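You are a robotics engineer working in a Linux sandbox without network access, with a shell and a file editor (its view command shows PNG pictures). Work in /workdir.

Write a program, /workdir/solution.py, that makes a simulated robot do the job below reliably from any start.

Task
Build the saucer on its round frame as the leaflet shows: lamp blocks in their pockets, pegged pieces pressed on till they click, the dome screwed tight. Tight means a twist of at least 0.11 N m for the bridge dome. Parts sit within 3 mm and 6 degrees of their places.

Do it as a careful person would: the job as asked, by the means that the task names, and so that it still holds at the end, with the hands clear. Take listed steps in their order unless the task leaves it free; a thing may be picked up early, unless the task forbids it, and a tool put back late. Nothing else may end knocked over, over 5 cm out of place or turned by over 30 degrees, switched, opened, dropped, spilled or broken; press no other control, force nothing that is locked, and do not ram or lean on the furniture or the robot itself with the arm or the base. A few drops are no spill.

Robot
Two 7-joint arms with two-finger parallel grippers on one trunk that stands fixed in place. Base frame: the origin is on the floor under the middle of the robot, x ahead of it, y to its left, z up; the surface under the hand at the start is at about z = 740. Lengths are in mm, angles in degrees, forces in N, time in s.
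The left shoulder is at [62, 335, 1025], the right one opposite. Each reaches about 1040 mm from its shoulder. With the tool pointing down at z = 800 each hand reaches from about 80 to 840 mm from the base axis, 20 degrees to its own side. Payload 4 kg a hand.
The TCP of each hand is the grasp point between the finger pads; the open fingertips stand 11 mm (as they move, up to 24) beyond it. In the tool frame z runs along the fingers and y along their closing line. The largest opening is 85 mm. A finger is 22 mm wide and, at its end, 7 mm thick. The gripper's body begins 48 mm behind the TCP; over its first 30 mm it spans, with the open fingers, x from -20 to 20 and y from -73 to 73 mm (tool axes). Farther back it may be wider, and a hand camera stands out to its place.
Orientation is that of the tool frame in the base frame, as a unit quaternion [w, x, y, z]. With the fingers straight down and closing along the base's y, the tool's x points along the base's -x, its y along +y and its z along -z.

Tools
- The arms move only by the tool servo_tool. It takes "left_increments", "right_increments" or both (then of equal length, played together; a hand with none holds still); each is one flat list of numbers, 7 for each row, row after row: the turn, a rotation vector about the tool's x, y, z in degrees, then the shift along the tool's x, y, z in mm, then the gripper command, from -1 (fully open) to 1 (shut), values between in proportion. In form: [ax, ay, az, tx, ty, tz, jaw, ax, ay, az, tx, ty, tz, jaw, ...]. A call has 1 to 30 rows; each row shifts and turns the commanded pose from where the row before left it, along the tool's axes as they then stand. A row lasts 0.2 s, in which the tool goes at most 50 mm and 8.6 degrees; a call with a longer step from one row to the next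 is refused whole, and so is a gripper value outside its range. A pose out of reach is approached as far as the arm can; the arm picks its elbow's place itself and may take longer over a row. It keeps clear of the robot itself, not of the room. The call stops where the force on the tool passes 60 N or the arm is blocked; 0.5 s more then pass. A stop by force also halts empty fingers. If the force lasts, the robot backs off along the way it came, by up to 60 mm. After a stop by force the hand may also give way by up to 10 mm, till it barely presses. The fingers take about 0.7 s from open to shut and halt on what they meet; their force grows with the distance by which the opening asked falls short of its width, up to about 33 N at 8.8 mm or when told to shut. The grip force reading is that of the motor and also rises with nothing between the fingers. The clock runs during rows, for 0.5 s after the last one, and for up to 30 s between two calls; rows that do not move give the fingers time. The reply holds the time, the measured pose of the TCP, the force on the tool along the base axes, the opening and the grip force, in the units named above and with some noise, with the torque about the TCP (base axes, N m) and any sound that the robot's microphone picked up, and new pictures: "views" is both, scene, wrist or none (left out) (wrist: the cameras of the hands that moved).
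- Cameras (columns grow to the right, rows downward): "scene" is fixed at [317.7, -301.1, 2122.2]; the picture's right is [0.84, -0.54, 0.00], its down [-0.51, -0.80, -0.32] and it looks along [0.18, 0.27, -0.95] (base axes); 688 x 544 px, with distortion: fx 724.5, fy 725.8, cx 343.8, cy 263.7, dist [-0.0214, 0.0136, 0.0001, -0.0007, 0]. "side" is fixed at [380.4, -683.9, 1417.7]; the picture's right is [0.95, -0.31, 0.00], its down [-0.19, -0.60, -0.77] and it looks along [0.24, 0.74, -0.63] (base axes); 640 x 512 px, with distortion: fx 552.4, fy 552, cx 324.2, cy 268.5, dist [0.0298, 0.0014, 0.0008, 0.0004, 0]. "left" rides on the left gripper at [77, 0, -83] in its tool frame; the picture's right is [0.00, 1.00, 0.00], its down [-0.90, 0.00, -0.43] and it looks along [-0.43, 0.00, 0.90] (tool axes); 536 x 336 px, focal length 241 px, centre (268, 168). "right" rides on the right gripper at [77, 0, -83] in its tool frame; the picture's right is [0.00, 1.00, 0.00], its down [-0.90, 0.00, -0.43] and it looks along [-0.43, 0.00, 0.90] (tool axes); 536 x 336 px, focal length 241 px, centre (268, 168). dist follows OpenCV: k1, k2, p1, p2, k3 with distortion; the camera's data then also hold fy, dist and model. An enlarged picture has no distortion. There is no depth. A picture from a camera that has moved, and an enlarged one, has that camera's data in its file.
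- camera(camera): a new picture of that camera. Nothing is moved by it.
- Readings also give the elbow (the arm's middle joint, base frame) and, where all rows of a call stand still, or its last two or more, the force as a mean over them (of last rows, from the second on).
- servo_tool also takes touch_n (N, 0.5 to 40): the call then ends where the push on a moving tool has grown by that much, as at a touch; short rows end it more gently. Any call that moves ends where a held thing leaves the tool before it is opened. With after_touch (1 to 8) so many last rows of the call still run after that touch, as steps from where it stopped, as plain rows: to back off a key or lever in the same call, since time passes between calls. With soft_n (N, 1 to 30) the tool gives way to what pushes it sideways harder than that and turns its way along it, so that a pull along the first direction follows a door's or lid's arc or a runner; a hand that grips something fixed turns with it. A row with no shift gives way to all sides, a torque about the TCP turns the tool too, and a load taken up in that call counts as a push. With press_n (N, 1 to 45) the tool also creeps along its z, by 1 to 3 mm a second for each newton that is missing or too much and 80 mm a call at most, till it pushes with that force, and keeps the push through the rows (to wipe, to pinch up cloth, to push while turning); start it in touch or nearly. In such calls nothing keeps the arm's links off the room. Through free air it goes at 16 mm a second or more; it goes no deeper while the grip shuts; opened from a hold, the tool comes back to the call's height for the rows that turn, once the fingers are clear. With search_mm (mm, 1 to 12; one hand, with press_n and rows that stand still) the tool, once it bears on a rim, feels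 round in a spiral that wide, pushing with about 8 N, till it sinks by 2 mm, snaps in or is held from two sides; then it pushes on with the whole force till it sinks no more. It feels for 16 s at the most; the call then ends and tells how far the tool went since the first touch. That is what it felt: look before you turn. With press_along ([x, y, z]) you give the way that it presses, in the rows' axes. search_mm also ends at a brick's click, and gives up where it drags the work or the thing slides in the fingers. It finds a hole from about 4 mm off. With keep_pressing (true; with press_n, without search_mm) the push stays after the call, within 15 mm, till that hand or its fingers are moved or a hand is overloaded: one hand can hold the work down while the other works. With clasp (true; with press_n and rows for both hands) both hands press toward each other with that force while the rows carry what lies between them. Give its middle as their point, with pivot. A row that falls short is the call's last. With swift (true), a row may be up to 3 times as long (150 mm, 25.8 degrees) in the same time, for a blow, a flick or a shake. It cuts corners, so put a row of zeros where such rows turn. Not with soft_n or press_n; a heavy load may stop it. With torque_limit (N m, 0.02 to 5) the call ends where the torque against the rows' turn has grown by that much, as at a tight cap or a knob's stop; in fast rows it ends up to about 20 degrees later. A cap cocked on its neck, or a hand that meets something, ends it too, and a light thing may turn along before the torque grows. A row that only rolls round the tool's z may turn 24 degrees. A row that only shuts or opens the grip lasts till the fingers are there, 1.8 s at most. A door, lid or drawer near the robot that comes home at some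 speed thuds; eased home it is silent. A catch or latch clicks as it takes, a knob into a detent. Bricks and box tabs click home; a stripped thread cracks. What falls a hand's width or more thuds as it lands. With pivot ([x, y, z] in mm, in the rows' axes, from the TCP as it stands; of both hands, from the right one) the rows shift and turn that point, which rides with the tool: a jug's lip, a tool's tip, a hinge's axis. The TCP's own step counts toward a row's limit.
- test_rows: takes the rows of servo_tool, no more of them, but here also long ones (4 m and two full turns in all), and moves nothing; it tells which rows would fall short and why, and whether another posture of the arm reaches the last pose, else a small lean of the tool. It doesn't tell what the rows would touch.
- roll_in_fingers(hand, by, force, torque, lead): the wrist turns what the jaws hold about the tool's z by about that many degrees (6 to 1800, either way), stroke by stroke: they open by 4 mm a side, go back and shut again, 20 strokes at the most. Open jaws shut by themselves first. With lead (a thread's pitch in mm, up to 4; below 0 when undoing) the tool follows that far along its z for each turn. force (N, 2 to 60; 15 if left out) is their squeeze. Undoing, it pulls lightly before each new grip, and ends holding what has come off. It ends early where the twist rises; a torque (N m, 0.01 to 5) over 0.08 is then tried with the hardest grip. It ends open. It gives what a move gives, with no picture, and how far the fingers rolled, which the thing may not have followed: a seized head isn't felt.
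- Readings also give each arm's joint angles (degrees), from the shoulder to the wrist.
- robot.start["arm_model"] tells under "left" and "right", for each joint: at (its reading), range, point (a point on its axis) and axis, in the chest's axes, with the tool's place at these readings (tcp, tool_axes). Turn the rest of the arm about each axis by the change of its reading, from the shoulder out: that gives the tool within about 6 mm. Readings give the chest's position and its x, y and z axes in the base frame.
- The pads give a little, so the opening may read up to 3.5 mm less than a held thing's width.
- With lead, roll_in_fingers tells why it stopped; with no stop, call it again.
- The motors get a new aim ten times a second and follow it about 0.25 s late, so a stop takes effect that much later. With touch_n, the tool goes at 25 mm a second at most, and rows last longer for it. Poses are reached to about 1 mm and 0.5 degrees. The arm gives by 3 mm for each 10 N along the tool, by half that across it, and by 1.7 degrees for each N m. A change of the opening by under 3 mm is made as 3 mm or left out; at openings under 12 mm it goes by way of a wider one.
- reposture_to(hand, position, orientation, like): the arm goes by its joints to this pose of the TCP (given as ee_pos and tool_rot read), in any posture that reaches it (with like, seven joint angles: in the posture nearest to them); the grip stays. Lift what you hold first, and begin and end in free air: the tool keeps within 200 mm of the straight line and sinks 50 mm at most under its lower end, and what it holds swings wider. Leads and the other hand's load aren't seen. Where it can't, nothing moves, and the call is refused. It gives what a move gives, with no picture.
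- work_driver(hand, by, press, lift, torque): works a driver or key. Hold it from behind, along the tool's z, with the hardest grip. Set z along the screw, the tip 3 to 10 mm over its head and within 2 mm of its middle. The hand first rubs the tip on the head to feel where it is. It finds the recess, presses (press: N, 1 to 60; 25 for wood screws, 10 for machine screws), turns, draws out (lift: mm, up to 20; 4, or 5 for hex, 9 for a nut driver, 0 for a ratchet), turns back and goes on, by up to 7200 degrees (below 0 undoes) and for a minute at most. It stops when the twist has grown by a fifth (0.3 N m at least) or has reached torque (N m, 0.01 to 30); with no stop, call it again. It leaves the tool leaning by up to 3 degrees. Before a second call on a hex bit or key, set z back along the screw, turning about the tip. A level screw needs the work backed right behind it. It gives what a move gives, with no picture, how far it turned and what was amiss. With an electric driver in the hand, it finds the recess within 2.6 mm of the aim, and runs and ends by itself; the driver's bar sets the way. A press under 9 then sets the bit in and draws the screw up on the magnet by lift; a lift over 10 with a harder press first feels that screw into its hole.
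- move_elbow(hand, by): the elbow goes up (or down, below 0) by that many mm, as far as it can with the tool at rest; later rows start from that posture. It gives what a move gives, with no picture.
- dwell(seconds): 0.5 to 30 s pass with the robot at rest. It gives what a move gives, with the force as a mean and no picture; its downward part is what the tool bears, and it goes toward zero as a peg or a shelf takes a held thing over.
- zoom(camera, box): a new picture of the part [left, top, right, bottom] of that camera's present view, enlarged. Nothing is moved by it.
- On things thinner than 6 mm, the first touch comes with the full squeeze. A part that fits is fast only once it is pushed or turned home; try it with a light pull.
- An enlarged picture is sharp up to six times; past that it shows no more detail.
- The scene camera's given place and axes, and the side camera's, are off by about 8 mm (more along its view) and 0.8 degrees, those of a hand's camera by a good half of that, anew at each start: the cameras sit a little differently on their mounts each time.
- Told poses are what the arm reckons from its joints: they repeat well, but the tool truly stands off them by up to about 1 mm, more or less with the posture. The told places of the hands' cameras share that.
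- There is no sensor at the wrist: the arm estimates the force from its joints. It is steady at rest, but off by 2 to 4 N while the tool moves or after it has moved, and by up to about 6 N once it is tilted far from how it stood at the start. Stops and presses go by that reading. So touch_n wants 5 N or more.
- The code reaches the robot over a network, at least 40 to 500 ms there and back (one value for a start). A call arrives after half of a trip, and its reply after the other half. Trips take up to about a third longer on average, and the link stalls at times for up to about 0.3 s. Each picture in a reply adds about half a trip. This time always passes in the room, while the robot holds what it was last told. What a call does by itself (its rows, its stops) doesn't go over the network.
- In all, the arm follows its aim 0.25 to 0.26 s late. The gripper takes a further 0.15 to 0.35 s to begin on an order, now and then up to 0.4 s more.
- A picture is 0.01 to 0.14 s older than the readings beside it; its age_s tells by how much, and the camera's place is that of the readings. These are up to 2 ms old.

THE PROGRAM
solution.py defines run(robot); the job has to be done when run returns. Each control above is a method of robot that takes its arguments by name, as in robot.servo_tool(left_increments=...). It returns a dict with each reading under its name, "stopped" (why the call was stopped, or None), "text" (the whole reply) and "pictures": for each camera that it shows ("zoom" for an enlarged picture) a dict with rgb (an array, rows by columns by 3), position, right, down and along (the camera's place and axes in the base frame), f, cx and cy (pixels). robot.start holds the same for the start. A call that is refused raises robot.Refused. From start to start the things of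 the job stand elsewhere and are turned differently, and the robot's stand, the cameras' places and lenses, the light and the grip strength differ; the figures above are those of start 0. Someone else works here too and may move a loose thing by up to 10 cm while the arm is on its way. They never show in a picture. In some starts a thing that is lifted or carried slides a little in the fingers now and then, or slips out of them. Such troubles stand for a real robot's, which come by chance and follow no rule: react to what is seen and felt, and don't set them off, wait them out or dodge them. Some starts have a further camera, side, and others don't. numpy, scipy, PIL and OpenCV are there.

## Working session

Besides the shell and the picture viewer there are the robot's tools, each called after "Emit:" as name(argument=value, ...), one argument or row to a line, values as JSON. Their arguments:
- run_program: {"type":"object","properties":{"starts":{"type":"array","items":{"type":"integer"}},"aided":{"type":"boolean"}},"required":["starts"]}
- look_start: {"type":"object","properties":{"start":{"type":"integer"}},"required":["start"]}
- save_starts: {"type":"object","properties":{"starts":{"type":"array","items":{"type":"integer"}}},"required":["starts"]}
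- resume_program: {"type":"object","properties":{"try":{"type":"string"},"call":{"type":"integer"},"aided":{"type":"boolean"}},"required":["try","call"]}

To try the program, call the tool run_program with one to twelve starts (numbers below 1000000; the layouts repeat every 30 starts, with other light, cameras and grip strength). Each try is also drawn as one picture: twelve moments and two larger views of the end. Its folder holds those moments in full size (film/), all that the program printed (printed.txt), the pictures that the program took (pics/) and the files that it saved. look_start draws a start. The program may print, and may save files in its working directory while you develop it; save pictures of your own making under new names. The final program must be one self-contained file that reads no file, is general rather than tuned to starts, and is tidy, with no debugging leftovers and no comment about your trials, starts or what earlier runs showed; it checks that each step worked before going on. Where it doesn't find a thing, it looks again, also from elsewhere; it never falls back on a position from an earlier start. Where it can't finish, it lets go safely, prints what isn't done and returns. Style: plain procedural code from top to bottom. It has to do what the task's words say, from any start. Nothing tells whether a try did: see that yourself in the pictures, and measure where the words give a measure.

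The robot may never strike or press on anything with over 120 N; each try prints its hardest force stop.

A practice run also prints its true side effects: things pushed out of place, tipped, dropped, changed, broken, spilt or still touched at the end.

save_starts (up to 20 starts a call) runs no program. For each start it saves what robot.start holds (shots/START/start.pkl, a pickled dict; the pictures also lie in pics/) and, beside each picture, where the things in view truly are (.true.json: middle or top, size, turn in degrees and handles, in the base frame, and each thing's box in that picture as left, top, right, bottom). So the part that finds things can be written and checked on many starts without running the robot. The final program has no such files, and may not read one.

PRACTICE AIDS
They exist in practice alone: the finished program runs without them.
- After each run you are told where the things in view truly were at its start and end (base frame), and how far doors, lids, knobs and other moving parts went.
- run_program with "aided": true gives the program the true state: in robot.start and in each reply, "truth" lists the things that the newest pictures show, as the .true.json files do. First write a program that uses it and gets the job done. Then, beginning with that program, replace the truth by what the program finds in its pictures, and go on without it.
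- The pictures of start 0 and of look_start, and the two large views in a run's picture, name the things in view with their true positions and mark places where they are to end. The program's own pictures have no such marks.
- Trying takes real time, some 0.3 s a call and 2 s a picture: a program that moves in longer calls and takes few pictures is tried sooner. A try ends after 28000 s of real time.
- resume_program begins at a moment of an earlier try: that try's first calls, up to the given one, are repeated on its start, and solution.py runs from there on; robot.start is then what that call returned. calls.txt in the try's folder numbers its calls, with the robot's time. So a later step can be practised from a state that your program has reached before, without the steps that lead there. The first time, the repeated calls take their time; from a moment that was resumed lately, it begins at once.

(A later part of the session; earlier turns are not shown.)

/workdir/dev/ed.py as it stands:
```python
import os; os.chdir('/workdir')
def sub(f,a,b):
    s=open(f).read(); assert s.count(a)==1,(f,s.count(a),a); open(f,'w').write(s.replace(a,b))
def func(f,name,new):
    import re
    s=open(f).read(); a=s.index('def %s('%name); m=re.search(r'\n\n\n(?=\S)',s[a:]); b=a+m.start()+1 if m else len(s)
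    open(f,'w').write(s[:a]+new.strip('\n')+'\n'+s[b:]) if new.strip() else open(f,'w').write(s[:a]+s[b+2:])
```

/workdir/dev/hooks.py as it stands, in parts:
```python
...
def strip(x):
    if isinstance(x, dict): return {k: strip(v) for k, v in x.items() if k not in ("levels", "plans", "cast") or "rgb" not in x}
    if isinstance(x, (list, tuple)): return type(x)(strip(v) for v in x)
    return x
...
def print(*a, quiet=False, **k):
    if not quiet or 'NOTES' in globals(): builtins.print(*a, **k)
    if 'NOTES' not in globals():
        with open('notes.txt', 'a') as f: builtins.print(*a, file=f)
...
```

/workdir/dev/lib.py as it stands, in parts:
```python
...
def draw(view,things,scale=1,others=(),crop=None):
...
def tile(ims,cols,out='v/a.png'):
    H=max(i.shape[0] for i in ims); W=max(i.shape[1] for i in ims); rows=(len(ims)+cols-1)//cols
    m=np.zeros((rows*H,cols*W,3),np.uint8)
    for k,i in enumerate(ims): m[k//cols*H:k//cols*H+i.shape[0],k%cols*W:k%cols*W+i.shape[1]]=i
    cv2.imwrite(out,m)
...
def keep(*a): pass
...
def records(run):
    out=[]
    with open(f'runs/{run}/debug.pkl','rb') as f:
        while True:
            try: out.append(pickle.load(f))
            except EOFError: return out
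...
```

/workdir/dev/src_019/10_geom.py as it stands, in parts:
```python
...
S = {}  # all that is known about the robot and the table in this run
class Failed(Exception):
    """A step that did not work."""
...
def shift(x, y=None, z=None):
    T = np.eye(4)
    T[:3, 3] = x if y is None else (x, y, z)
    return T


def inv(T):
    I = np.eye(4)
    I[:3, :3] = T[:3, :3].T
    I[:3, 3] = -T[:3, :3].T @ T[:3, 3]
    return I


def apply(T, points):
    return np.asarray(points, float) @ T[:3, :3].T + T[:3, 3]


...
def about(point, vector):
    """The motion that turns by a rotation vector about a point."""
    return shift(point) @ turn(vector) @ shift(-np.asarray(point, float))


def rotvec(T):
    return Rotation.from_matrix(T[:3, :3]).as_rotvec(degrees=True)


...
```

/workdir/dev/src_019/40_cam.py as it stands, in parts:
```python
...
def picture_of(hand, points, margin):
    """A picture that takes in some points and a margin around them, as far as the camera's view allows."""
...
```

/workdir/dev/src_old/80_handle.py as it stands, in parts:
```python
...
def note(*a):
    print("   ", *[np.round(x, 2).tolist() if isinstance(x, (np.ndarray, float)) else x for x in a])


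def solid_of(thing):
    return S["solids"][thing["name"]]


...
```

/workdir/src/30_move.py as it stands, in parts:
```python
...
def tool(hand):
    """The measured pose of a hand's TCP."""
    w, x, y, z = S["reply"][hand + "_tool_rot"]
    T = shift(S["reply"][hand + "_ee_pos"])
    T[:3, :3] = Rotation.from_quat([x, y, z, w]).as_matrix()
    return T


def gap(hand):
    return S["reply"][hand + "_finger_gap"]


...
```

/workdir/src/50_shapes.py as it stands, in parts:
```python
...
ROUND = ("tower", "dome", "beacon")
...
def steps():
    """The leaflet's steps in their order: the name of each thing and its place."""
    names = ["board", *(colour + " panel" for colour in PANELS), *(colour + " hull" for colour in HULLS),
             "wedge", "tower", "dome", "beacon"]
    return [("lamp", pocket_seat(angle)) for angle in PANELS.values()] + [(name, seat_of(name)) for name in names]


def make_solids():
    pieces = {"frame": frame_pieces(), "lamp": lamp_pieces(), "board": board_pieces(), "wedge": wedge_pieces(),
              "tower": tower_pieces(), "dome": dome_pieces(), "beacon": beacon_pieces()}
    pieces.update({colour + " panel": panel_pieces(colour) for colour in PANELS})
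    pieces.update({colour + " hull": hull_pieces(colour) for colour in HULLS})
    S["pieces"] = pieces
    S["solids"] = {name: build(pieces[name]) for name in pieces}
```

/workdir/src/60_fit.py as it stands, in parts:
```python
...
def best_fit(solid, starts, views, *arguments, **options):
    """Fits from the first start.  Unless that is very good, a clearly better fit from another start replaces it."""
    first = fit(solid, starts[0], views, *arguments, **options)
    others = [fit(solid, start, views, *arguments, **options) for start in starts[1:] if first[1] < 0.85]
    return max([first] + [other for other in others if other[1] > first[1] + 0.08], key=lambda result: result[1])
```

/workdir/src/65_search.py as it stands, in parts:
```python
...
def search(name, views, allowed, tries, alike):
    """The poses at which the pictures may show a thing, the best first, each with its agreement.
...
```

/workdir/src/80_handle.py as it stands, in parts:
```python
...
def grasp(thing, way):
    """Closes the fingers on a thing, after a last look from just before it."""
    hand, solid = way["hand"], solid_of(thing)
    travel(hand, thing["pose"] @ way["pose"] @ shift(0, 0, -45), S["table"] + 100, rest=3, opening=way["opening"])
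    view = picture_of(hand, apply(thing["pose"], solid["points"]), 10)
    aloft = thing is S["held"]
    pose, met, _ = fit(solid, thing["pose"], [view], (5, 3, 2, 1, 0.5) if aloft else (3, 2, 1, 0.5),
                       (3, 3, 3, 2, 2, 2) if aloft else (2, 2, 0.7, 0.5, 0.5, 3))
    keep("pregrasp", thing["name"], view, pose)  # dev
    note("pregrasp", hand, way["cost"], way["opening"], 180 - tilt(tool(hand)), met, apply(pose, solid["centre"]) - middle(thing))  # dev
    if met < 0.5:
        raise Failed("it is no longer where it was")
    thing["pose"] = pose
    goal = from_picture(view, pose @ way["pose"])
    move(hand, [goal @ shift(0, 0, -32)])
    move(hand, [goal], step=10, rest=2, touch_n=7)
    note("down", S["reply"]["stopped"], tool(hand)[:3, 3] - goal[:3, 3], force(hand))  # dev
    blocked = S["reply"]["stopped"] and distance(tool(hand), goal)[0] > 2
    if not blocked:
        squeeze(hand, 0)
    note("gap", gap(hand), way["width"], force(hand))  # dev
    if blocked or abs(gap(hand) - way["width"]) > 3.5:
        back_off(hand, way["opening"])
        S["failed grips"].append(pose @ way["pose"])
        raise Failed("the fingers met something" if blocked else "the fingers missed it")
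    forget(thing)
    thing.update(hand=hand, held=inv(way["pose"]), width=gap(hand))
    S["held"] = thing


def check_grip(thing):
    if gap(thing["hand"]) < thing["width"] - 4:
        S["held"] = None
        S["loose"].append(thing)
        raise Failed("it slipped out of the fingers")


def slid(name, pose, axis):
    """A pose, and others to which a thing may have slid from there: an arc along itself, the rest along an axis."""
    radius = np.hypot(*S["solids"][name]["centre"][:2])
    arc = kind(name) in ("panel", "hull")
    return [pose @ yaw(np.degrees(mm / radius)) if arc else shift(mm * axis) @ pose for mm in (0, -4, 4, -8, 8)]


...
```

View /workdir/v/a.png

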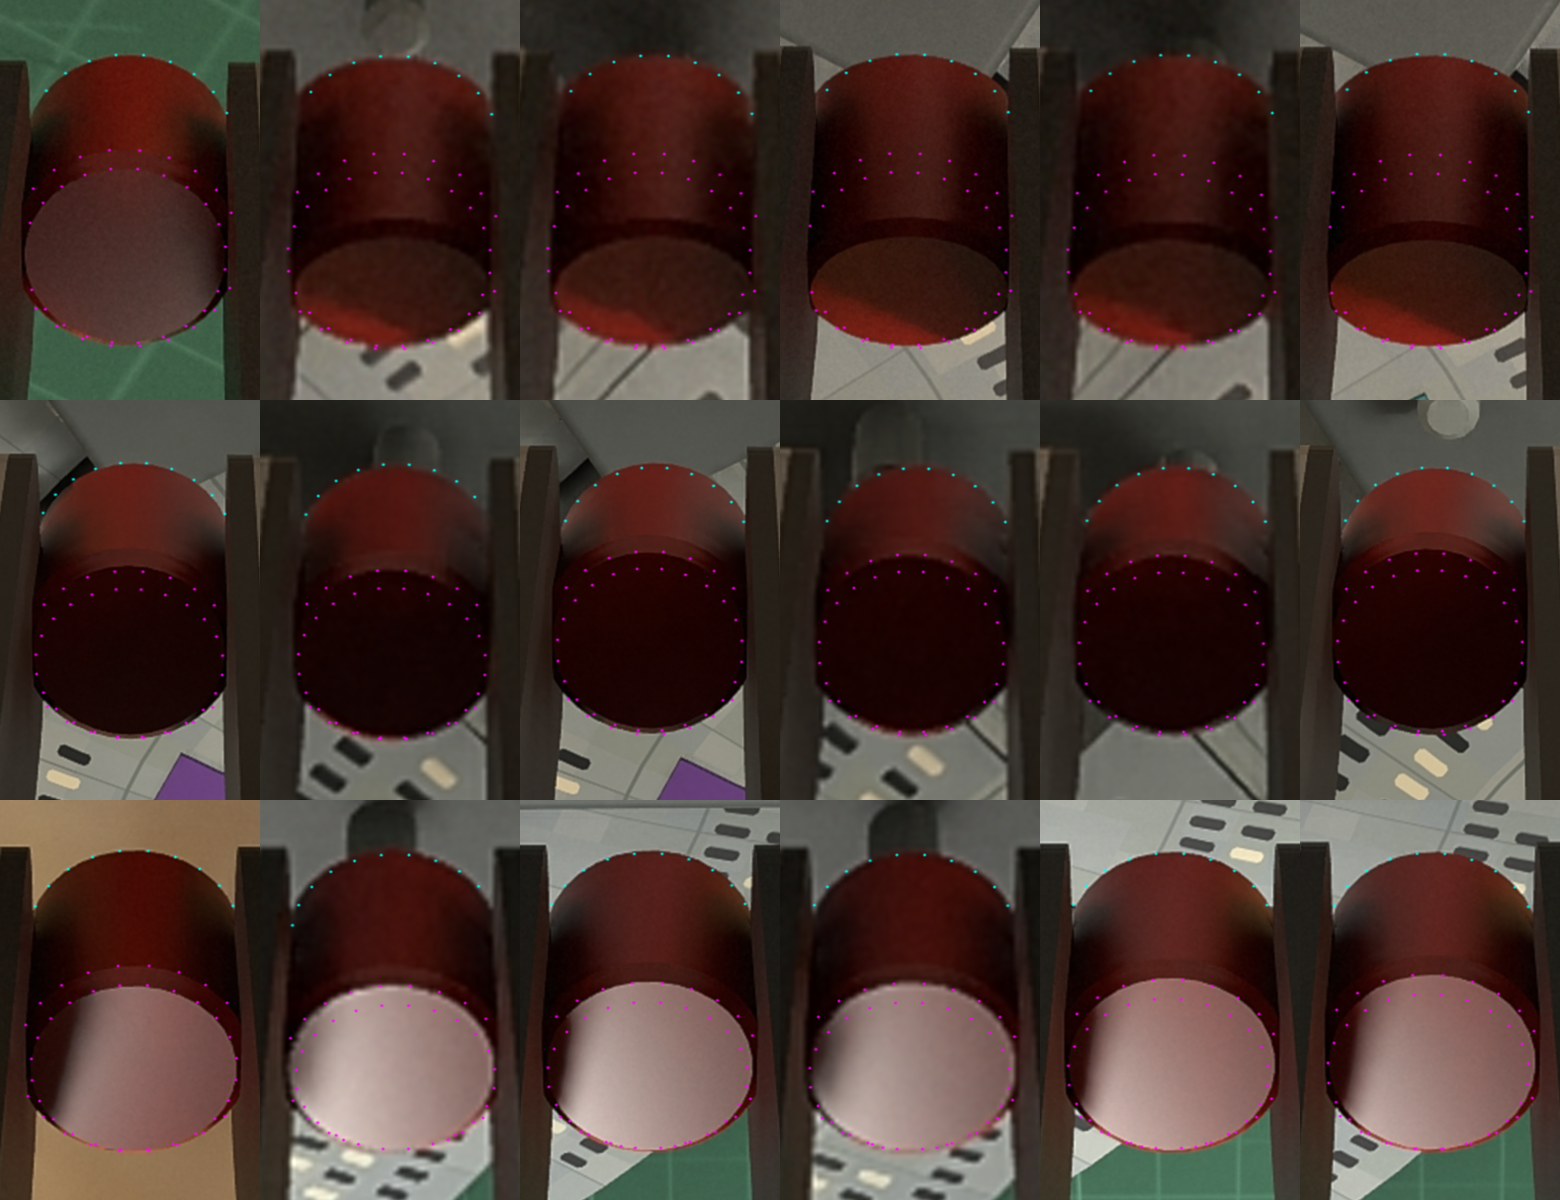

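```bash
cd /workdir && cat > dev/replay_held.py <<'E'
exec(open('lib.py').read())
make_solids()
want=sys.argv[2]
t0=time.time(); n=0
for run in sorted(glob.glob('runs/%s_start*'%sys.argv[1])):
    RR=records(run[5:]); line=[]
    for i,r in enumerate(RR):
        if r[0]=='lifted' and want in r[1]:
            name=r[1]; solid=S['solids'][name]; v=r[2]; T=v['tool']; S['mount']=r[-1]['mount']
            if RR[i-1][0]=='pregrasp':
                pre=RR[i-1]; held=inv(T)@shift(0,0,30)@pre[3]; line.append('|')
                if np.linalg.norm(held[:3,3]-r[3][:3,3])>15: held=r[3]
            pose,met=fit_held(name,held,v); n+=1
            d=apply(inv(T)@pose,solid['centre'])-apply(held,solid['centre']); a=rotvec(inv(T)@pose@inv(held))
            big=np.linalg.norm(d)>1.5 or np.linalg.norm(a)>2.5
            if big or met<0.6 or want=='beacon': line.append('%.2f'%met+(' <%s %d %s %.1f>'%(name,i,d.round(1),a[1]) if big else ''))
            held=inv(T)@pose
    print(run[5:],' '.join(line).replace('| | ','').replace('| | ',''))
print((time.time()-t0)/n)
E
python - <<'E'
exec(open('dev/ed.py').read())
func('src/80_handle.py','see_held','''
def fit_held(name, held, view):
    """Fits a thing that may have slid along the pads, sunk between them or turned about the closing line."""
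    T, solid = view["tool"], S["solids"][name]
    pitches = (-8, 8, -16, 16, -24, 24) if solid["size"] < 20 else (-8, 8)
    starts = [T @ shift(0, 0, down) @ about([0, 0, 18], [0, pitch, 0]) @ pose
              for pose in slid(name, held, np.eye(3)[0])
              for down, pitch in [(0, 0), (4, 0)] + [(1.5, pitch) for pitch in pitches]]
    return best_fit(solid, starts, [view], (2.5, 1.5, 1, 0.5), (2, 1, 2, 2, 4, 2), axes=T)[:2]


def see_held(thing, points=(), margin=8):
    """Measures how a thing sits in the fingers.  Gives the picture, which also takes in some other points."""
    hand, solid = thing["hand"], solid_of(thing)
    check_grip(thing)
    points = np.concatenate([apply(tool(hand) @ thing["held"], solid["points"]), np.reshape(points, (-1, 3))])
    view = picture_of(hand, points, margin)
    pose, met = fit_held(thing["name"], thing["held"], view)
    T = view["tool"]  # dev
    keep("lifted", thing["name"], view, inv(T) @ pose)  # dev
    note("held", gap(hand), met, apply(inv(T) @ pose, solid["centre"]) - apply(thing["held"], solid["centre"]), rotvec(inv(T) @ pose @ inv(thing["held"])))  # dev
    if met < (0.3 if solid["size"] < 30 else 0.5):
        raise Failed("it can't be made out in the fingers")
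    thing["held"] = inv(view["tool"]) @ pose
    return view
''')
E
cd dev && (OMP_NUM_THREADS=1 python replay_held.py 020 beacon > /tmp/a.txt & OMP_NUM_THREADS=1 python replay_held.py 020 lamp > /tmp/b.txt; wait; cat /tmp/a.txt /tmp/b.txt)
```

```text
020_start1 | 0.75 0.73 0.73 | 0.69 0.72 0.71
020_start10 | 0.82 0.83 0.85 0.86 0.89 0.84 0.85 0.88 0.88 0.84 | 0.82 0.85 0.87
020_start12 | 0.54 0.66 0.69 0.56 0.69 0.72 0.67 0.69 0.64 | 0.67 0.72 0.70 0.58 0.67 0.65 <beacon 221 [-1.2 -0.1  0.8] -6.7> 0.67 0.69 0.49 | 0.67 0.70 0.69 0.66 0.70 0.69 0.64 <beacon 239 [-1.2  0.   0.7] -7.0> 0.67 0.69 0.64 <beacon 244 [-1.4 -0.   0.7] -7.2> | 0.66 0.73 0.73
020_start18 
020_start22 | 0.73 0.76 0.75 | 0.87 0.76 | 0.70 0.78 0.75 | 0.71 0.77 0.74
020_start23 | 0.74 0.78 <beacon 258 [-2.8 -0.1  2.2] 23.7> 0.75 0.78 0.75 0.76 0.81 0.76 0.79 0.81 | 0.78 0.72 | 0.74 0.70 | 0.74 0.67 | 0.75 0.68 0.65
020_start26 | 0.79 0.81 0.76
020_start3 | 0.73 0.85 0.86
020_start6 | 0.79 0.83 | 0.88 0.88 0.89
020_start7 | 0.82 0.85 0.81
020_start8 | 0.85 0.89 0.88
020_start9 | 0.50 0.72 0.69 | 0.58 0.75 0.65 | 0.68 0.76 0.72 | 0.65 0.74 0.69 | 0.63 0.76 0.68
0.26336887904575895
020_start1 | 0.55 0.55 0.53 0.54 | |
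020_start10 | 0.47 0.53 | 0.60 | 0.54 <lamp 86 [-2.7 -0.3  2.9] 6.4> | 0.45 0.50 | 0.90 <lamp 98 [-3.5  0.1  4.1] -1.8> | |
020_start12 | 0.46 0.49 0.59 0.59 0.56 0.55 |
020_start18 
020_start22 0.52 0.53 0.55 0.83 <lamp 77 [1.1 0.5 0.9] 0.1> 0.56 0.59 | |
020_start23 | 0.46 0.52 | 0.64 <lamp 60 [-1.7 -0.1  3.1] 1.6> | 0.59 | 0.45 | 0.51 0.58 | |
020_start26 | 0.57 0.45 0.39 | 0.53 | 0.53 0.51 0.53 | 0.58 | 0.46 0.44 | 0.55 | 0.59
020_start3 0.47 0.50 0.58 0.55 | 0.51 0.52 | 0.60 0.57 |
020_start6 | 0.52 0.55 | 0.58 0.57 |
020_start7 | 0.50 0.51 | 0.56 |
020_start8 | 0.47 0.45 0.59 | |
020_start9 | 0.43 0.48 0.53 0.56 0.56 | 0.60 | 0.51 0.53 | 0.58 |
0.2998878819043519
```

```bash
cd /workdir && sed -n '222,262p' runs/020_start3/notes.txt | cut -c1-170; echo; sed -n '152,172p' runs/020_start7/notes.txt | cut -c1-170; echo; sed -n '336,400p' runs/020_start22/notes.txt | cut -c1-150 | grep -vE 'frame|sits'
```

```text
7 yellow panel t 754.5 cpu 76
    inspect yellow panel left 0.93 [0.93, 0.93, 0.39, 0.38] [300.49, 322.7, 757.55] 0.71
    mat 0.73 [-0.09, 0.77, 0.02]
    sits 314.14 -5.98 159.08
    pregrasp right 0.0 61.8 2.88 0.95 [1.31, -0.66, -0.86]
    down None [2.51, -27.29, 72.17] [-2.0, -16.7, 0.9]
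    gap 0.0 45.8 [-3.6, -14.4, 2.5]
yellow panel: the fingers missed it
    inspect yellow panel left 0.93 [0.93, 0.93, 0.4, 0.39] [300.55, 322.58, 757.66] 0.53
    mat 0.73 [0.09, -0.1, 0.02]
    sits 314.0 -5.84 159.12
    pregrasp right 0.0 61.8 0.72 0.9 [0.02, -0.77, -0.43]
    down None [2.04, -27.6, 74.0] [-0.9, -0.9, 1.2]
    gap 0.0 45.8 [-1.0, -0.8, 1.1]
yellow panel: the fingers missed it
    inspect yellow panel left 0.89 [0.89, 0.89, 0.41, 0.4] [300.31, 322.37, 757.93] 0.97
    mat 0.74 [-0.12, -0.05, -0.01]
    sits 313.94 -5.53 159.29
    pregrasp right 3.5 61.8 2.17 0.89 [1.68, -0.58, -0.77]
    down None [2.84, -40.66, 75.95] [-1.7, -14.9, -0.8]
    gap 0.0 45.8 [-1.0, -14.6, -0.1]
    !! stopped servo_tool stopped in row 6 (right hand): the arm was blocked (hand on the other arm); the commanded pose is now the measured one
yellow panel: the fingers missed it
    frame 0.81 [469.12, -40.55, 748.98] -0.01
    found yellow panel 0.92 [300.69, 323.0, 757.23] 1.27
    found blue panel 0.94 [566.64, 285.86, 757.13] 1.43
    found red panel 0.87 [435.67, 172.55, 755.43] 2.05
    found orange panel 0.88 [582.19, 163.9, 755.33] 0.89
    found green panel 0.93 [435.59, 312.32, 757.76] 2.26
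    found teal hull 0.93 [440.72, -255.47, 764.12] 0.81
    found purple hull 0.96 [591.41, -234.78, 762.48] 0.48
    found black panel 0.91 [292.74, 185.77, 754.76] 0.98
    found white hull 0.95 [284.42, -231.66, 761.04] 3.75
    found tower 0.89 [482.23, -428.51, 777.24] 0.1
    found dome 0.77 [648.77, -373.09, 746.02] 3.12
    found beacon 0.95 [554.42, -411.92, 755.27] 0.47
    found wedge 0.9 [333.35, -383.67, 772.29] 2.73
    inspect yellow panel left 0.95 [0.95, 0.95, 0.4, 0.39] [300.32, 322.72, 757.92] 0.84
    mat 0.72 [-0.15, 0.2, 0.04]
    sits 314.36 -5.62 159.12
    pregrasp left 5.0 61.8 5.65 0.91 [-0.21, -0.55, 0.05]

    sits 0.89 0.09 0.68
6 board t 443.8 cpu 49
    inspect board right 0.92 [0.92, 0.92, 0.92, 0.92, 0.92, 0.92, 0.76, 0.72] [446.27, -366.4, 759.25] 0.13
    sits 348.03 -6.91 69.8
    pregrasp right 0 32 0.23 0.95 [-0.02, -0.04, -0.28]
    down None [-1.15, 0.31, -1.46] [-0.6, -1.8, -0.2]
    gap 16.1 16 [-1.7, -1.2, 0.2]
    held 16.1 0.84 [-0.56, -0.09, -0.27] [0.4, -0.21, 0.3]
    held 15.7 0.47 [0.06, 0.05, 0.03] [0.0, -1.33, 0.17]
board: it can't be made out in the fingers
    lowered None [0.39, -0.04, 0.06] [-1.7, -1.7, 1.2] 0.45 0.0
    inspect board right 0.92 [0.92, 0.92, 0.92, 0.92, 0.92, 0.92, 0.76, 0.76] [446.51, -366.65, 759.41] 0.09
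    sits 348.18 -6.75 61.77
    pregrasp right 0 32 0.0 0.94 [0.01, -0.18, -0.2]
    down None [-1.18, -0.45, -1.77] [-0.9, -1.7, -0.8]
    gap 16.1 16 [-0.3, -1.2, -0.7]
    held 16.1 0.87 [0.1, 0.04, -0.19] [-0.52, 0.02, -0.41]
    held 16.1 0.73 [0.0, 0.05, 0.12] [-0.01, 0.17, -0.11]
    frame 0.9 [-0.1, 0.09, 0.33] -0.17
    align 1.35 58.8 0.24
    held 16.1 0.75 [0.05, 0.04, -0.09] [-0.02, 0.02, -0.13]

14 white hull t 1132.5 cpu 69
    inspect white hull right 0.94 [0.94, 0.94, 0.56, 0.56] [490.51, -255.41, 762.59] 0.7
    pregrasp right 0.0 61.2 0.41 0.92 [0.28, -0.24, 0.22]
    down None [0.04, -0.08, -1.24] [1.9, 0.6, 0.1]
    gap 45.3 45.2 [2.1, 0.2, 1.0]
    held 45.3 0.86 [0.04, 0.14, -0.61] [0.36, -0.03, -0.27]
    held 45.3 0.93 [2.12, -0.06, 0.03] [-0.0, -0.05, -3.07]
    align 2.81 30.06 2.98
    held 45.3 0.91 [0.79, -0.16, -0.64] [1.43, 4.81, -0.13]
white hull: it has slid too far in the fingers
    lowered None [0.37, 0.49, 1.2] [1.0, 0.9, 3.1] 5.04 0.0
    inspect white hull right 0.94 [0.94, 0.94, 0.58, 0.58] [490.74, -256.01, 762.78] 0.46
    pregrasp right 0.0 61.2 0.26 0.92 [0.17, -0.3, 0.11]
    down None [0.15, -0.31, -0.63] [0.7, -0.8, 0.6]
    gap 45.3 45.2 [1.2, -0.5, 0.8]
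    held 45.3 0.87 [0.14, 0.12, -0.33] [0.44, -0.02, -0.34]
    held 45.3 0.9 [0.16, -0.03, -0.01] [-0.11, -0.02, -0.24]
    align 1.27 30.56 0.91
    held 45.3 0.92 [0.12, -0.01, -0.03] [0.07, 0.04, -0.08]
    align 0.26 17.88 0.32
    touch True [0.31, 0.2, 5.17] [1.5, -2.1, 2.3] [] 1226.7
    press ['the right tool went since the first touch: [-0.2, -0.3, 0.2]'] [2.8, 6.2, 7.5] 45.3 1244.3
    end [0.01, -1.4, 4.87]
    follows [-0.09, -0.29, 0.6]
    held 45.3 0.89 [-0.17, 0.03, 0.02] [-0.1, -0.17, -0.09]
    held 45.3 0.89 [-0.01, -0.02, 0.08] [0.08, -0.13, -0.09]
    align 2.38 17.71 1.22
    held 45.3 0.91 [0.1, 0.02, -0.1] [-0.14, 0.23, 0.1]
    align 0.5 17.96 0.24
    touch True [-0.4, 0.34, 4.95] [-0.8, -0.6, 1.0] [] 1260.6
    press ['the right tool went since the first touch: [0.0, -0.4, 0.0]'] [0.2, 3.3, 7.5] 45.3 1278.2
    end [-0.2, -0.76, 4.65]
    follows [0.44, -0.01, 0.07]
    held 45.3 0.91 [-0.17, -0.05, 0.08] [0.32, -0.33, -0.06]
    held 45.5 0.91 [1.1, -0.07, -0.98] [1.51, 7.65, 0.3]
white hull: it has slid too far in the fingers
    lowered None [0.57, -0.19, 1.27] [0.7, 1.0, 1.8] 7.52 0.0
    inspect white hull right 0.95 [0.95, 0.95, 0.57, 0.55] [490.87, -256.96, 762.95] 0.47
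    pregrasp right 0.0 61.2 0.26 0.94 [-0.29, 0.07, 0.15]
    down None [-0.01, -0.65, 0.08] [0.7, 0.0, 0.8]
    gap 45.3 45.2 [0.8, -0.2, 0.7]
    held 45.3 0.89 [-0.1, 0.09, -0.06] [0.67, 0.05, 0.02]
    held 44.9 0.9 [-2.48, -0.1, 1.26] [0.29, -0.07, 3.64]
    align 1.55 29.22 3.5
    held 44.9 0.91 [0.03, 0.05, -0.03] [-0.05, 0.04, -0.07]
    align 0.52 18.01 0.09
    touch True [0.2, -0.16, 5.11] [-0.3, -0.5, 2.5] [] 1345.7
    press ['the right tool went since the first touch: [0.0, 0.0, -5.4]', 'heard: snap'] [2.0, 0.6, 2.0] 44.9 1352.6
    end [0.2, -0.16, -0.39]
    placed 0.93
15 purple hull t 1359.3 cpu 74
```

```bash
cd /workdir && cat dev/presses.py; python dev/presses.py 020 | tail -40
```

```text
import sys,glob,re,collections
stat=collections.defaultdict(list)
for pat in sys.argv[1:]:
  for f in sorted(glob.glob(f'/workdir/runs/{pat}*/printed.txt')+glob.glob(f'/workdir/runs/{pat}*/notes.txt')):
    name=None; al=None; hand=None
    for l in open(f):
        m=re.match(r'\d+ (.*) t \d',l)
        if m: name=m.group(1)
        l=l.strip()
        if l.startswith('align'): al=l
        if l.startswith('touch'): t=l
        if l.startswith('press') and name and name not in ('lamp','tower','dome'):
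            stat[name].append(('snap' in l,f.split('/')[-2],al,t[:70],re.sub(r"the | tool went since the first touch",'',l)[:90]))
for n,v in stat.items():
    print(n,sum(x[0] for x in v),len(v))
    for x in v:
        if not x[0]: print('    ',*x[1:])
     020_start10 align 0.42 10.13 0.1 touch True [-0.15, -0.02, 6.03] [-1.3, 1.0, 1.1] [] 993.3 press ['left: [0.1, 0.1, -0.4]'] [0.6, 3.9, 7.1] 45.9 1010.9
     020_start10 align 0.75 10.22 0.42 touch True [-0.09, -0.22, 6.61] [-0.8, 0.6, 0.9] [] 1023.0 press ['left: [-0.1, 0.1, -0.1]'] [4.0, 2.9, 7.1] 45.9 1040.5
orange panel 11 12
     020_start7 align 0.23 9.9 0.35 touch True [-0.15, 0.19, 7.7] [0.8, 1.7, 1.4] [] 723.7 press ['left: [-0.3, -0.6, 0.4]'] [-0.1, 1.8, 2.2] 45.8 739.3
green panel 11 11
teal hull 11 11
white hull 11 18
     020_start1 align 0.45 18.64 0.31 touch True [0.46, 0.22, 5.44] [-0.4, -2.6, -0.5] [] 945.5 press ['right: [-0.2, -0.3, -0.1]'] [-1.1, 1.6, 4.7] 45.2 962.8
     020_start1 align 0.36 17.84 0.56 touch True [-0.29, 0.08, 4.95] [-0.3, -2.8, 1.5] [] 972.8 press ['right: [0.2, 0.0, 0.0]'] [-2.1, -0.5, 7.3] 45.2 990.0
     020_start22 align 0.26 17.88 0.32 touch True [0.31, 0.2, 5.17] [1.5, -2.1, 2.3] [] 1226.7 press ['right: [-0.2, -0.3, 0.2]'] [2.8, 6.2, 7.5] 45.3 1244.3
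     020_start22 align 0.5 17.96 0.24 touch True [-0.4, 0.34, 4.95] [-0.8, -0.6, 1.0] [] 1260.6 press ['right: [0.0, -0.4, 0.0]'] [0.2, 3.3, 7.5] 45.3 1278.2
     020_start23 align 0.44 17.87 0.28 touch True [-0.05, 0.24, 4.96] [-0.7, -0.2, 1.2] [] 1386.6 press ['right: [-1.7, -0.3, -4.0]'] [1.5, 1.2, 0.5] 45.2 1393.9
     020_start23 align 0.75 17.75 0.5 touch True [-0.67, -0.1, 14.06] [2.0, -0.7, -0.5] [] 1404.0 press ['right: [-0.2, 0.0, -0.4]'] [1.0, 0.9, 6.9] 45.2 1422.0
     020_start6 align 0.48 18.29 0.24 touch True [0.14, 0.26, 4.79] [0.5, -0.1, 0.9] [] 976.6 press ['right: [-0.1, 0.0, 0.0]'] [-1.0, -0.1, 8.4] 45.2 993.9
purple hull 11 17
     020_start26 align 0.35 18.24 0.34 touch True [-0.68, 0.31, 5.45] [0.2, 1.2, 0.5] [] 916.5 press ['right: [0.4, -0.1, -0.2]'] [5.0, -5.6, 7.7] 45.2 933.7
     020_start26 align 0.86 18.03 0.33 touch True [-0.42, 0.18, 5.13] [0.7, 0.3, 0.5] [] 943.4 press ['right: [0.1, 0.0, -0.4]'] [2.5, -1.7, 6.3] 45.2 960.6
     020_start6 align 0.66 18.63 0.3 touch True [0.18, -0.24, 5.43] [-0.8, 0.1, 0.9] [] 1050.0 press ['right: [0.2, 0.0, 0.1]'] [1.2, -1.7, 8.4] 45.2 1067.2
     020_start7 align 0.8 17.9 0.32 touch True [0.22, 0.07, 5.18] [-1.0, -1.1, 2.0] [] 922.2 press ['right: [0.0, 0.2, -2.2]'] [-6.1, -4.3, 7.4] 45.1 939.4
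     020_start8 align 0.54 18.34 0.58 touch True [0.21, 0.41, 12.97] [1.0, -0.7, 1.9] [] 1006.8 press ['right: [-2.5, 0.0, -5.5]'] [0.7, -2.1, 2.8] 44.7 1012.6
     020_start8 align 0.73 18.24 0.13 touch True [0.26, -0.39, 12.93] [1.2, -1.7, 1.2] [] 1024.1 press ['right: [1.0, -1.7, -8.0]'] [0.8, -1.9, 2.5] 44.7 1029.5
wedge 11 13
     020_start3 align 0.43 32.45 1.06 touch True [0.78, -0.24, 24.47] [1.1, -2.1, 0.6] [] 1375.5 press ['right: [1.6, -2.9, -13.3]'] [0.2, 2.4, 0.5] 25.9 1381.9
     020_start7 align 0.62 31.96 0.46 touch True [0.56, -0.05, 6.53] [-1.3, -1.2, 1.2] [] 1000.4 press ['right: [-0.1, -0.1, -0.5]'] [1.5, 0.8, 8.1] 25.9 1017.5
beacon 11 26
     020_start10 align 0.88 12.42 0.68 touch True [0.02, 0.78, 6.56] [-0.7, 0.0, 0.8] [] 1691.0 press ['left: [-0.4, -0.3, -0.2]'] [0.8, -1.4, 5.4] 13.7 1708.4
     020_start10 align 0.43 12.0 0.16 touch True [-0.25, -1.57, 4.2] [-1.0, 1.1, 1.7] [] 1725.3 press ['left: [0.0, 0.1, -1.1]'] [0.7, -1.9, 6.0] 13.7 1742.8
     020_start10 align 0.38 12.68 0.58 touch True [0.39, -0.12, 7.35] [-0.5, 1.4, 0.5] [] 1758.1 press ['left: [-0.9, 0.4, -0.3]'] [1.6, -2.1, 6.7] 13.7 1775.6
     020_start12 align 0.36 12.15 0.35 touch True [-0.76, -0.0, 6.15] [1.3, -1.1, 1.6] [] 1307.4 press ['left: [-0.7, 0.6, -3.4]'] [3.0, 0.6, 7.2] 13.3 1324.8
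     020_start12 align 0.44 11.75 0.08 touch True [-0.39, 0.41, 4.95] [1.2, 0.5, 2.6] [] 1339.6 press ['left: [-1.2, 1.0, -2.8]'] [2.9, -3.9, 8.0] 13.3 1357.0
     020_start12 align 0.72 12.26 0.56 touch True [0.68, -0.12, 5.55] [1.2, 1.1, 2.3] [] 1370.6 press ['left: [-1.9, 0.7, -4.5]'] [-1.2, -0.7, 10.0] 13.3 1388.1
     020_start12 align 0.69 12.33 0.06 touch True [-0.5, 0.75, 4.03] [1.8, -0.6, 3.1] [] 1435.8 press ['left: [0.1, 0.0, -0.8]'] [-3.2, 2.1, 9.8] 13.3 1453.2
     020_start12 align 0.82 13.02 0.84 touch True [0.06, 0.34, 4.58] [0.7, -0.6, 1.8] [] 1466.9 press ['left: [0.0, -0.2, -0.7]'] [0.0, 1.1, 6.7] 13.3 1484.3
     020_start12 align 0.49 11.76 0.41 touch True [0.02, -0.25, 4.47] [0.5, -1.3, 2.0] [] 1500.8 press ['left: [-2.2, 1.4, -4.9]'] [1.5, 0.1, 1.8] 13.3 1508.3
     020_start12 align 0.62 12.34 0.06 touch True [0.74, -0.5, 5.84] [1.1, -0.7, 2.0] [] 1552.8 press ['left: [0.1, -0.1, 0.0]'] [0.6, 2.5, 6.3] 13.3 1570.2
     020_start12 align 0.42 12.18 0.41 touch True [-0.22, -0.32, 5.57] [1.9, -0.8, 0.4] [] 1584.4 press ['left: [0.2, 0.0, -0.9]'] [-2.2, 2.3, 8.7] 13.3 1602.1
     020_start12 align 0.26 11.6 0.13 touch True [0.07, -0.05, 4.39] [2.3, -0.2, 0.7] [] 1618.6 press ['left: [-2.4, 1.5, -5.2]'] [0.5, -0.7, 23.6] 13.3 1636.0
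     020_start23 align 0.71 11.91 0.21 touch True [0.04, 0.11, 11.71] [-1.3, 0.0, 2.4] [] 1800.4 press ['right: [-1.9, -1.2, -4.4]'] [0.1, -2.8, 7.6] 13.6 1818.1
     020_start23 align 0.92 11.83 0.45 touch True [-0.54, 0.17, 11.42] [-0.8, -0.2, -1.0] [] 1834.0 press ['right: [-0.8, -1.5, -4.0]'] [-1.7, 0.9, 5.5] 13.6 1851.6
     020_start23 align 0.31 11.95 0.04 touch True [0.39, 0.14, 11.95] [-1.0, 0.8, 0.6] [] 1867.3 press ['right: [-1.7, -0.7, -4.2]'] [-1.1, 0.7, 7.8] 13.6 1884.8
```

```bash
cd /workdir && cat > dev/bias.py <<'E'
exec(open('lib.py').read())
import re,collections
make_solids()
A=collections.defaultdict(list); B=collections.defaultdict(list)
for pat in sys.argv[1:]:
  for run in sorted(glob.glob('runs/%s_start*'%pat)):
    RR=records(run[5:]); last={}
    for r in RR:
        if r[0]=='align': last[r[-1]['done']]=r
    ends={}; k=None
    for l in open(run+'/notes.txt'):
        m=re.match(r'(\d+) (.*) t \d',l)
        if m: k=int(m.group(1))
        if l.strip().startswith('end '): ends[k]=np.array(eval(l.strip()[4:]))
    for k,r in last.items():
        name,seat=steps()[k]; sol=S['solids'][name]
        if name=='lamp' or k not in ends: continue
        tgt=r[4]@seat; D=inv(tgt)@r[3]
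        A[name].append(np.r_[apply(D,sol['centre'])-sol['centre'],rotvec(D)[:2],0 if name in ROUND else rotvec(D)[2]])
        B[name].append(ends[k]@tgt[:3,:3])
for n in A: print('%-13s'%n,len(A[n]),np.median(A[n],0),np.std(A[n],0)[[0,1,5]],'| end',np.median(B[n],0),np.std(B[n],0))
E
cd dev && OMP_NUM_THREADS=1 python bias.py 019 020
```

```text
Traceback (most recent call last):
  File "/workdir/dev/bias.py", line 11, in <module>
    for l in open(run+'/notes.txt'):
             ~~~~^^^^^^^^^^^^^^^^^^
FileNotFoundError: [Errno 2] No such file or directory: 'runs/019_start0/notes.txt'
```

```bash
cd /workdir/dev && sed -i "s#open(run+'/notes.txt')#open(run+('/notes.txt' if os.path.exists(run+'/notes.txt') else '/printed.txt'))#" bias.py && OMP_NUM_THREADS=1 python bias.py 019 020
```

```text
board         22 [ 0.01 -0.01  0.04  0.17 -0.19 -0.04] [0.09 0.04 0.06] | end [ 0.12  0.05 -0.31] [0.36 0.22 1.15]
yellow panel  21 [ 0.05 -0.27  0.91  0.58  0.39 -0.02] [0.04 0.38 0.05] | end [-0.07 -0.3   0.45] [0.2  0.45 0.4 ]
blue panel    21 [ 0.01 -0.16  0.8   0.2   0.35 -0.02] [0.05 0.36 0.09] | end [-0.03 -0.02  0.48] [0.25 0.52 0.46]
red panel     21 [-0.03 -0.35  0.8   0.42  0.18 -0.03] [0.04 0.21 0.09] | end [ 0.01 -0.56  0.22] [0.19 0.28 1.12]
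black panel   21 [-0.01  0.49  0.81 -0.66  0.53  0.13] [0.09 0.25 0.15] | end [0.05 0.42 0.35] [0.21 0.48 0.6 ]
orange panel  21 [ 0.06  0.48  0.83 -0.71  0.6   0.1 ] [0.05 0.33 0.07] | end [0.09 0.49 0.54] [0.2  0.48 0.3 ]
green panel   21 [ 0.01  0.67  0.78 -0.55  0.23  0.19] [0.03 0.13 0.06] | end [-0.16  0.66  0.43] [0.18 0.31 0.19]
teal hull     21 [-0.21  0.01 -0.29 -0.53  0.76  0.2 ] [0.1  0.16 0.15] | end [ 0.07  0.29 -0.73] [0.43 0.37 0.36]
white hull    21 [-0.14 -0.09 -0.28 -0.55  0.78  0.16] [0.22 0.18 0.2 ] | end [-0.02 -0.01 -0.35] [0.52 0.45 1.34]
purple hull   20 [-0.09 -0.14 -0.36  0.14  0.6  -0.14] [0.15 0.25 0.16] | end [ 0.1  -0.19 -0.63] [0.23 1.21 3.28]
wedge         19 [-0.31  0.03  0.32  0.02  0.03  0.02] [0.35 0.12 0.11] | end [0.1  0.15 0.05] [1.06 0.42 0.44]
tower         19 [ 0.18 -0.06  0.28  0.1   0.06  0.  ] [0.35 0.32 0.  ] | end [ 0.06 -0.1  -0.02] [0.46 0.45 0.36]
dome          19 [ 0.09 -0.02  0.44 -0.24 -0.03  0.  ] [0.14 0.08 0.  ] | end [-0.06  0.06  4.4 ] [0.18 0.41 0.53]
beacon        19 [-0.13 -0.11  0.29  0.14  0.11  0.  ] [0.21 0.2  0.  ] | end [-0.15 -0.11 -0.12] [0.27 0.29 1.41]
```

```bash
cd /workdir && python - <<'E'
import glob,re,collections,numpy as np
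st=collections.defaultdict(list)
for f in sorted(glob.glob('runs/020*/notes.txt')):
    name=None
    for l in open(f):
        m=re.match(r'\d+ (.*) t \d',l)
        if m: name=m.group(1)
        l=l.strip()
        if l.startswith('touch'):
            t=l; h=eval(re.findall(r'\[.*?\]',l)[0])[2]; t0=float(l.split()[-1])
            if 'snap' in l: st[name.split()[-1] if 'hull' not in name else name].append('direct')
        if l.startswith('press') and name not in ('lamp','tower','dome','beacon'):
            w=re.search(r'touch: (\[.*?\])',l); w=eval(w.group(1)) if w else [0,0,0]
            st[name.split()[-1] if 'hull' not in name else name].append('%s%.1f/%.1f/%.0fs'%('' if 'snap' in l else 'X',h,np.hypot(*w[:2]),float(l.split()[-1])-t0))
for k,v in st.items(): print(k,*v)
E
```

```text
board 3.1/0.4/4s 3.8/0.1/4s 4.9/0.4/4s 4.5/0.5/4s 28.2/0.1/6s 5.1/0.6/3s 16.3/0.4/5s 6.8/0.1/3s 5.0/0.4/3s 3.9/0.7/4s 4.7/0.5/4s
panel X6.0/2.4/17s 6.3/0.4/7s 6.0/0.1/4s 6.2/0.1/6s 5.5/0.2/4s 6.2/0.1/6s 6.5/0.3/4s 6.5/0.2/4s 6.2/0.1/4s 5.9/0.4/6s X6.0/0.1/18s X6.6/0.1/18s 5.8/0.2/4s 6.0/0.1/5s 5.8/0.1/5s X6.4/0.5/18s 6.1/0.3/6s 5.9/0.4/4s 6.2/0.2/8s 6.1/0.1/4s 6.4/0.2/12s 6.3/0.2/7s 7.9/1.0/6s X6.5/0.0/18s 6.7/0.1/4s 5.8/0.3/6s 5.9/0.2/7s 7.0/0.4/4s 6.5/0.6/7s 6.0/0.8/10s X4.9/0.3/18s X6.0/0.1/18s 6.2/0.5/5s 5.7/0.2/7s 5.9/0.3/4s 6.2/0.2/6s 6.0/0.0/5s 6.1/0.5/5s 6.1/0.7/4s 5.9/0.5/14s 5.9/0.1/14s 6.1/0.0/6s 5.8/0.7/4s 6.3/0.7/4s 6.2/0.4/17s 5.8/0.2/7s 6.2/0.4/15s 6.0/0.3/5s 5.7/0.3/7s 6.2/0.3/6s 6.0/0.1/6s 5.9/0.6/6s 6.2/0.1/4s 6.0/0.2/6s 5.9/0.0/7s 6.0/0.4/4s 6.1/0.2/5s 6.3/0.2/16s 5.7/0.3/4s X7.7/0.7/16s 7.3/0.3/7s 5.9/0.1/6s 6.5/0.1/4s 5.8/0.8/6s 7.0/0.4/5s 6.2/0.2/6s 7.3/0.4/6s 6.1/0.3/6s 6.1/0.4/5s 6.0/0.4/4s 6.1/0.3/6s 6.1/0.2/4s 6.1/0.5/4s 5.8/0.1/14s
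teal hull 4.8/0.2/6s 5.2/0.3/4s 5.0/0.2/4s 6.6/1.5/5s 6.5/0.3/5s 5.0/0.1/15s 13.8/0.3/5s 6.7/0.3/4s 5.1/0.4/4s 5.9/0.6/4s 13.1/0.2/10s
white hull X5.4/0.4/17s X5.0/0.2/17s 5.5/0.1/5s 5.4/0.2/6s 5.5/0.3/8s X5.2/0.4/18s X5.0/0.4/18s 5.1/0.0/7s X5.0/1.7/7s X14.1/0.2/18s 5.4/0.6/16s 4.9/0.4/6s 5.5/0.1/14s X4.8/0.1/17s 5.0/0.4/6s 5.2/0.5/6s 5.0/0.6/6s 5.2/1.0/17s
purple hull 4.6/0.6/4s 14.5/0.6/7s 4.8/0.5/4s 5.6/0.2/7s 4.9/0.3/4s X5.5/0.4/17s X5.1/0.1/17s 6.5/0.8/4s 6.1/0.3/4s X5.4/0.2/17s 5.3/0.4/4s X5.2/0.2/17s 5.1/0.6/5s X13.0/2.5/6s X12.9/2.0/5s 13.0/0.5/7s 13.8/0.3/5s
wedge 6.0/0.3/4s 6.0/0.3/7s 6.0/0.2/6s 5.8/0.5/6s 5.5/0.4/11s 7.7/0.1/14s X24.5/3.3/6s 5.7/0.4/4s 6.5/0.4/4s X6.5/0.1/17s 6.9/0.9/6s 5.1/0.3/12s 8.2/0.8/4s
```

```bash
cd /workdir && cat > dev/q1.py <<'E'
exec(open('lib.py').read())
make_solids()
print({n:round(s['size'],1) for n,s in S['solids'].items()})
ims=[]
R=[r for r in records('020_start7') if r[0]=='lifted' and r[1]=='board']
for i in (0,1,3):
    r=R[i]; S['mount']=r[-1]['mount']; v=r[2]
    ims.append(draw(v,[(S['solids']['board'],v['tool']@r[3])],1000/v['f'],crop=(500,500)))
tile(ims,3)
E
cd dev && OMP_NUM_THREADS=1 python q1.py
```

```text
{'frame': np.float64(118.4), 'lamp': np.float64(14.1), 'board': np.float64(23.0), 'wedge': np.float64(57.6), 'tower': np.float64(38.1), 'dome': np.float64(17.2), 'beacon': np.float64(9.4), 'yellow panel': np.float64(55.4), 'blue panel': np.float64(55.4), 'red panel': np.float64(55.4), 'black panel': np.float64(55.4), 'orange panel': np.float64(55.4), 'green panel': np.float64(55.4), 'teal hull': np.float64(59.9), 'white hull': np.float64(59.9), 'purple hull': np.float64(59.9)}
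```

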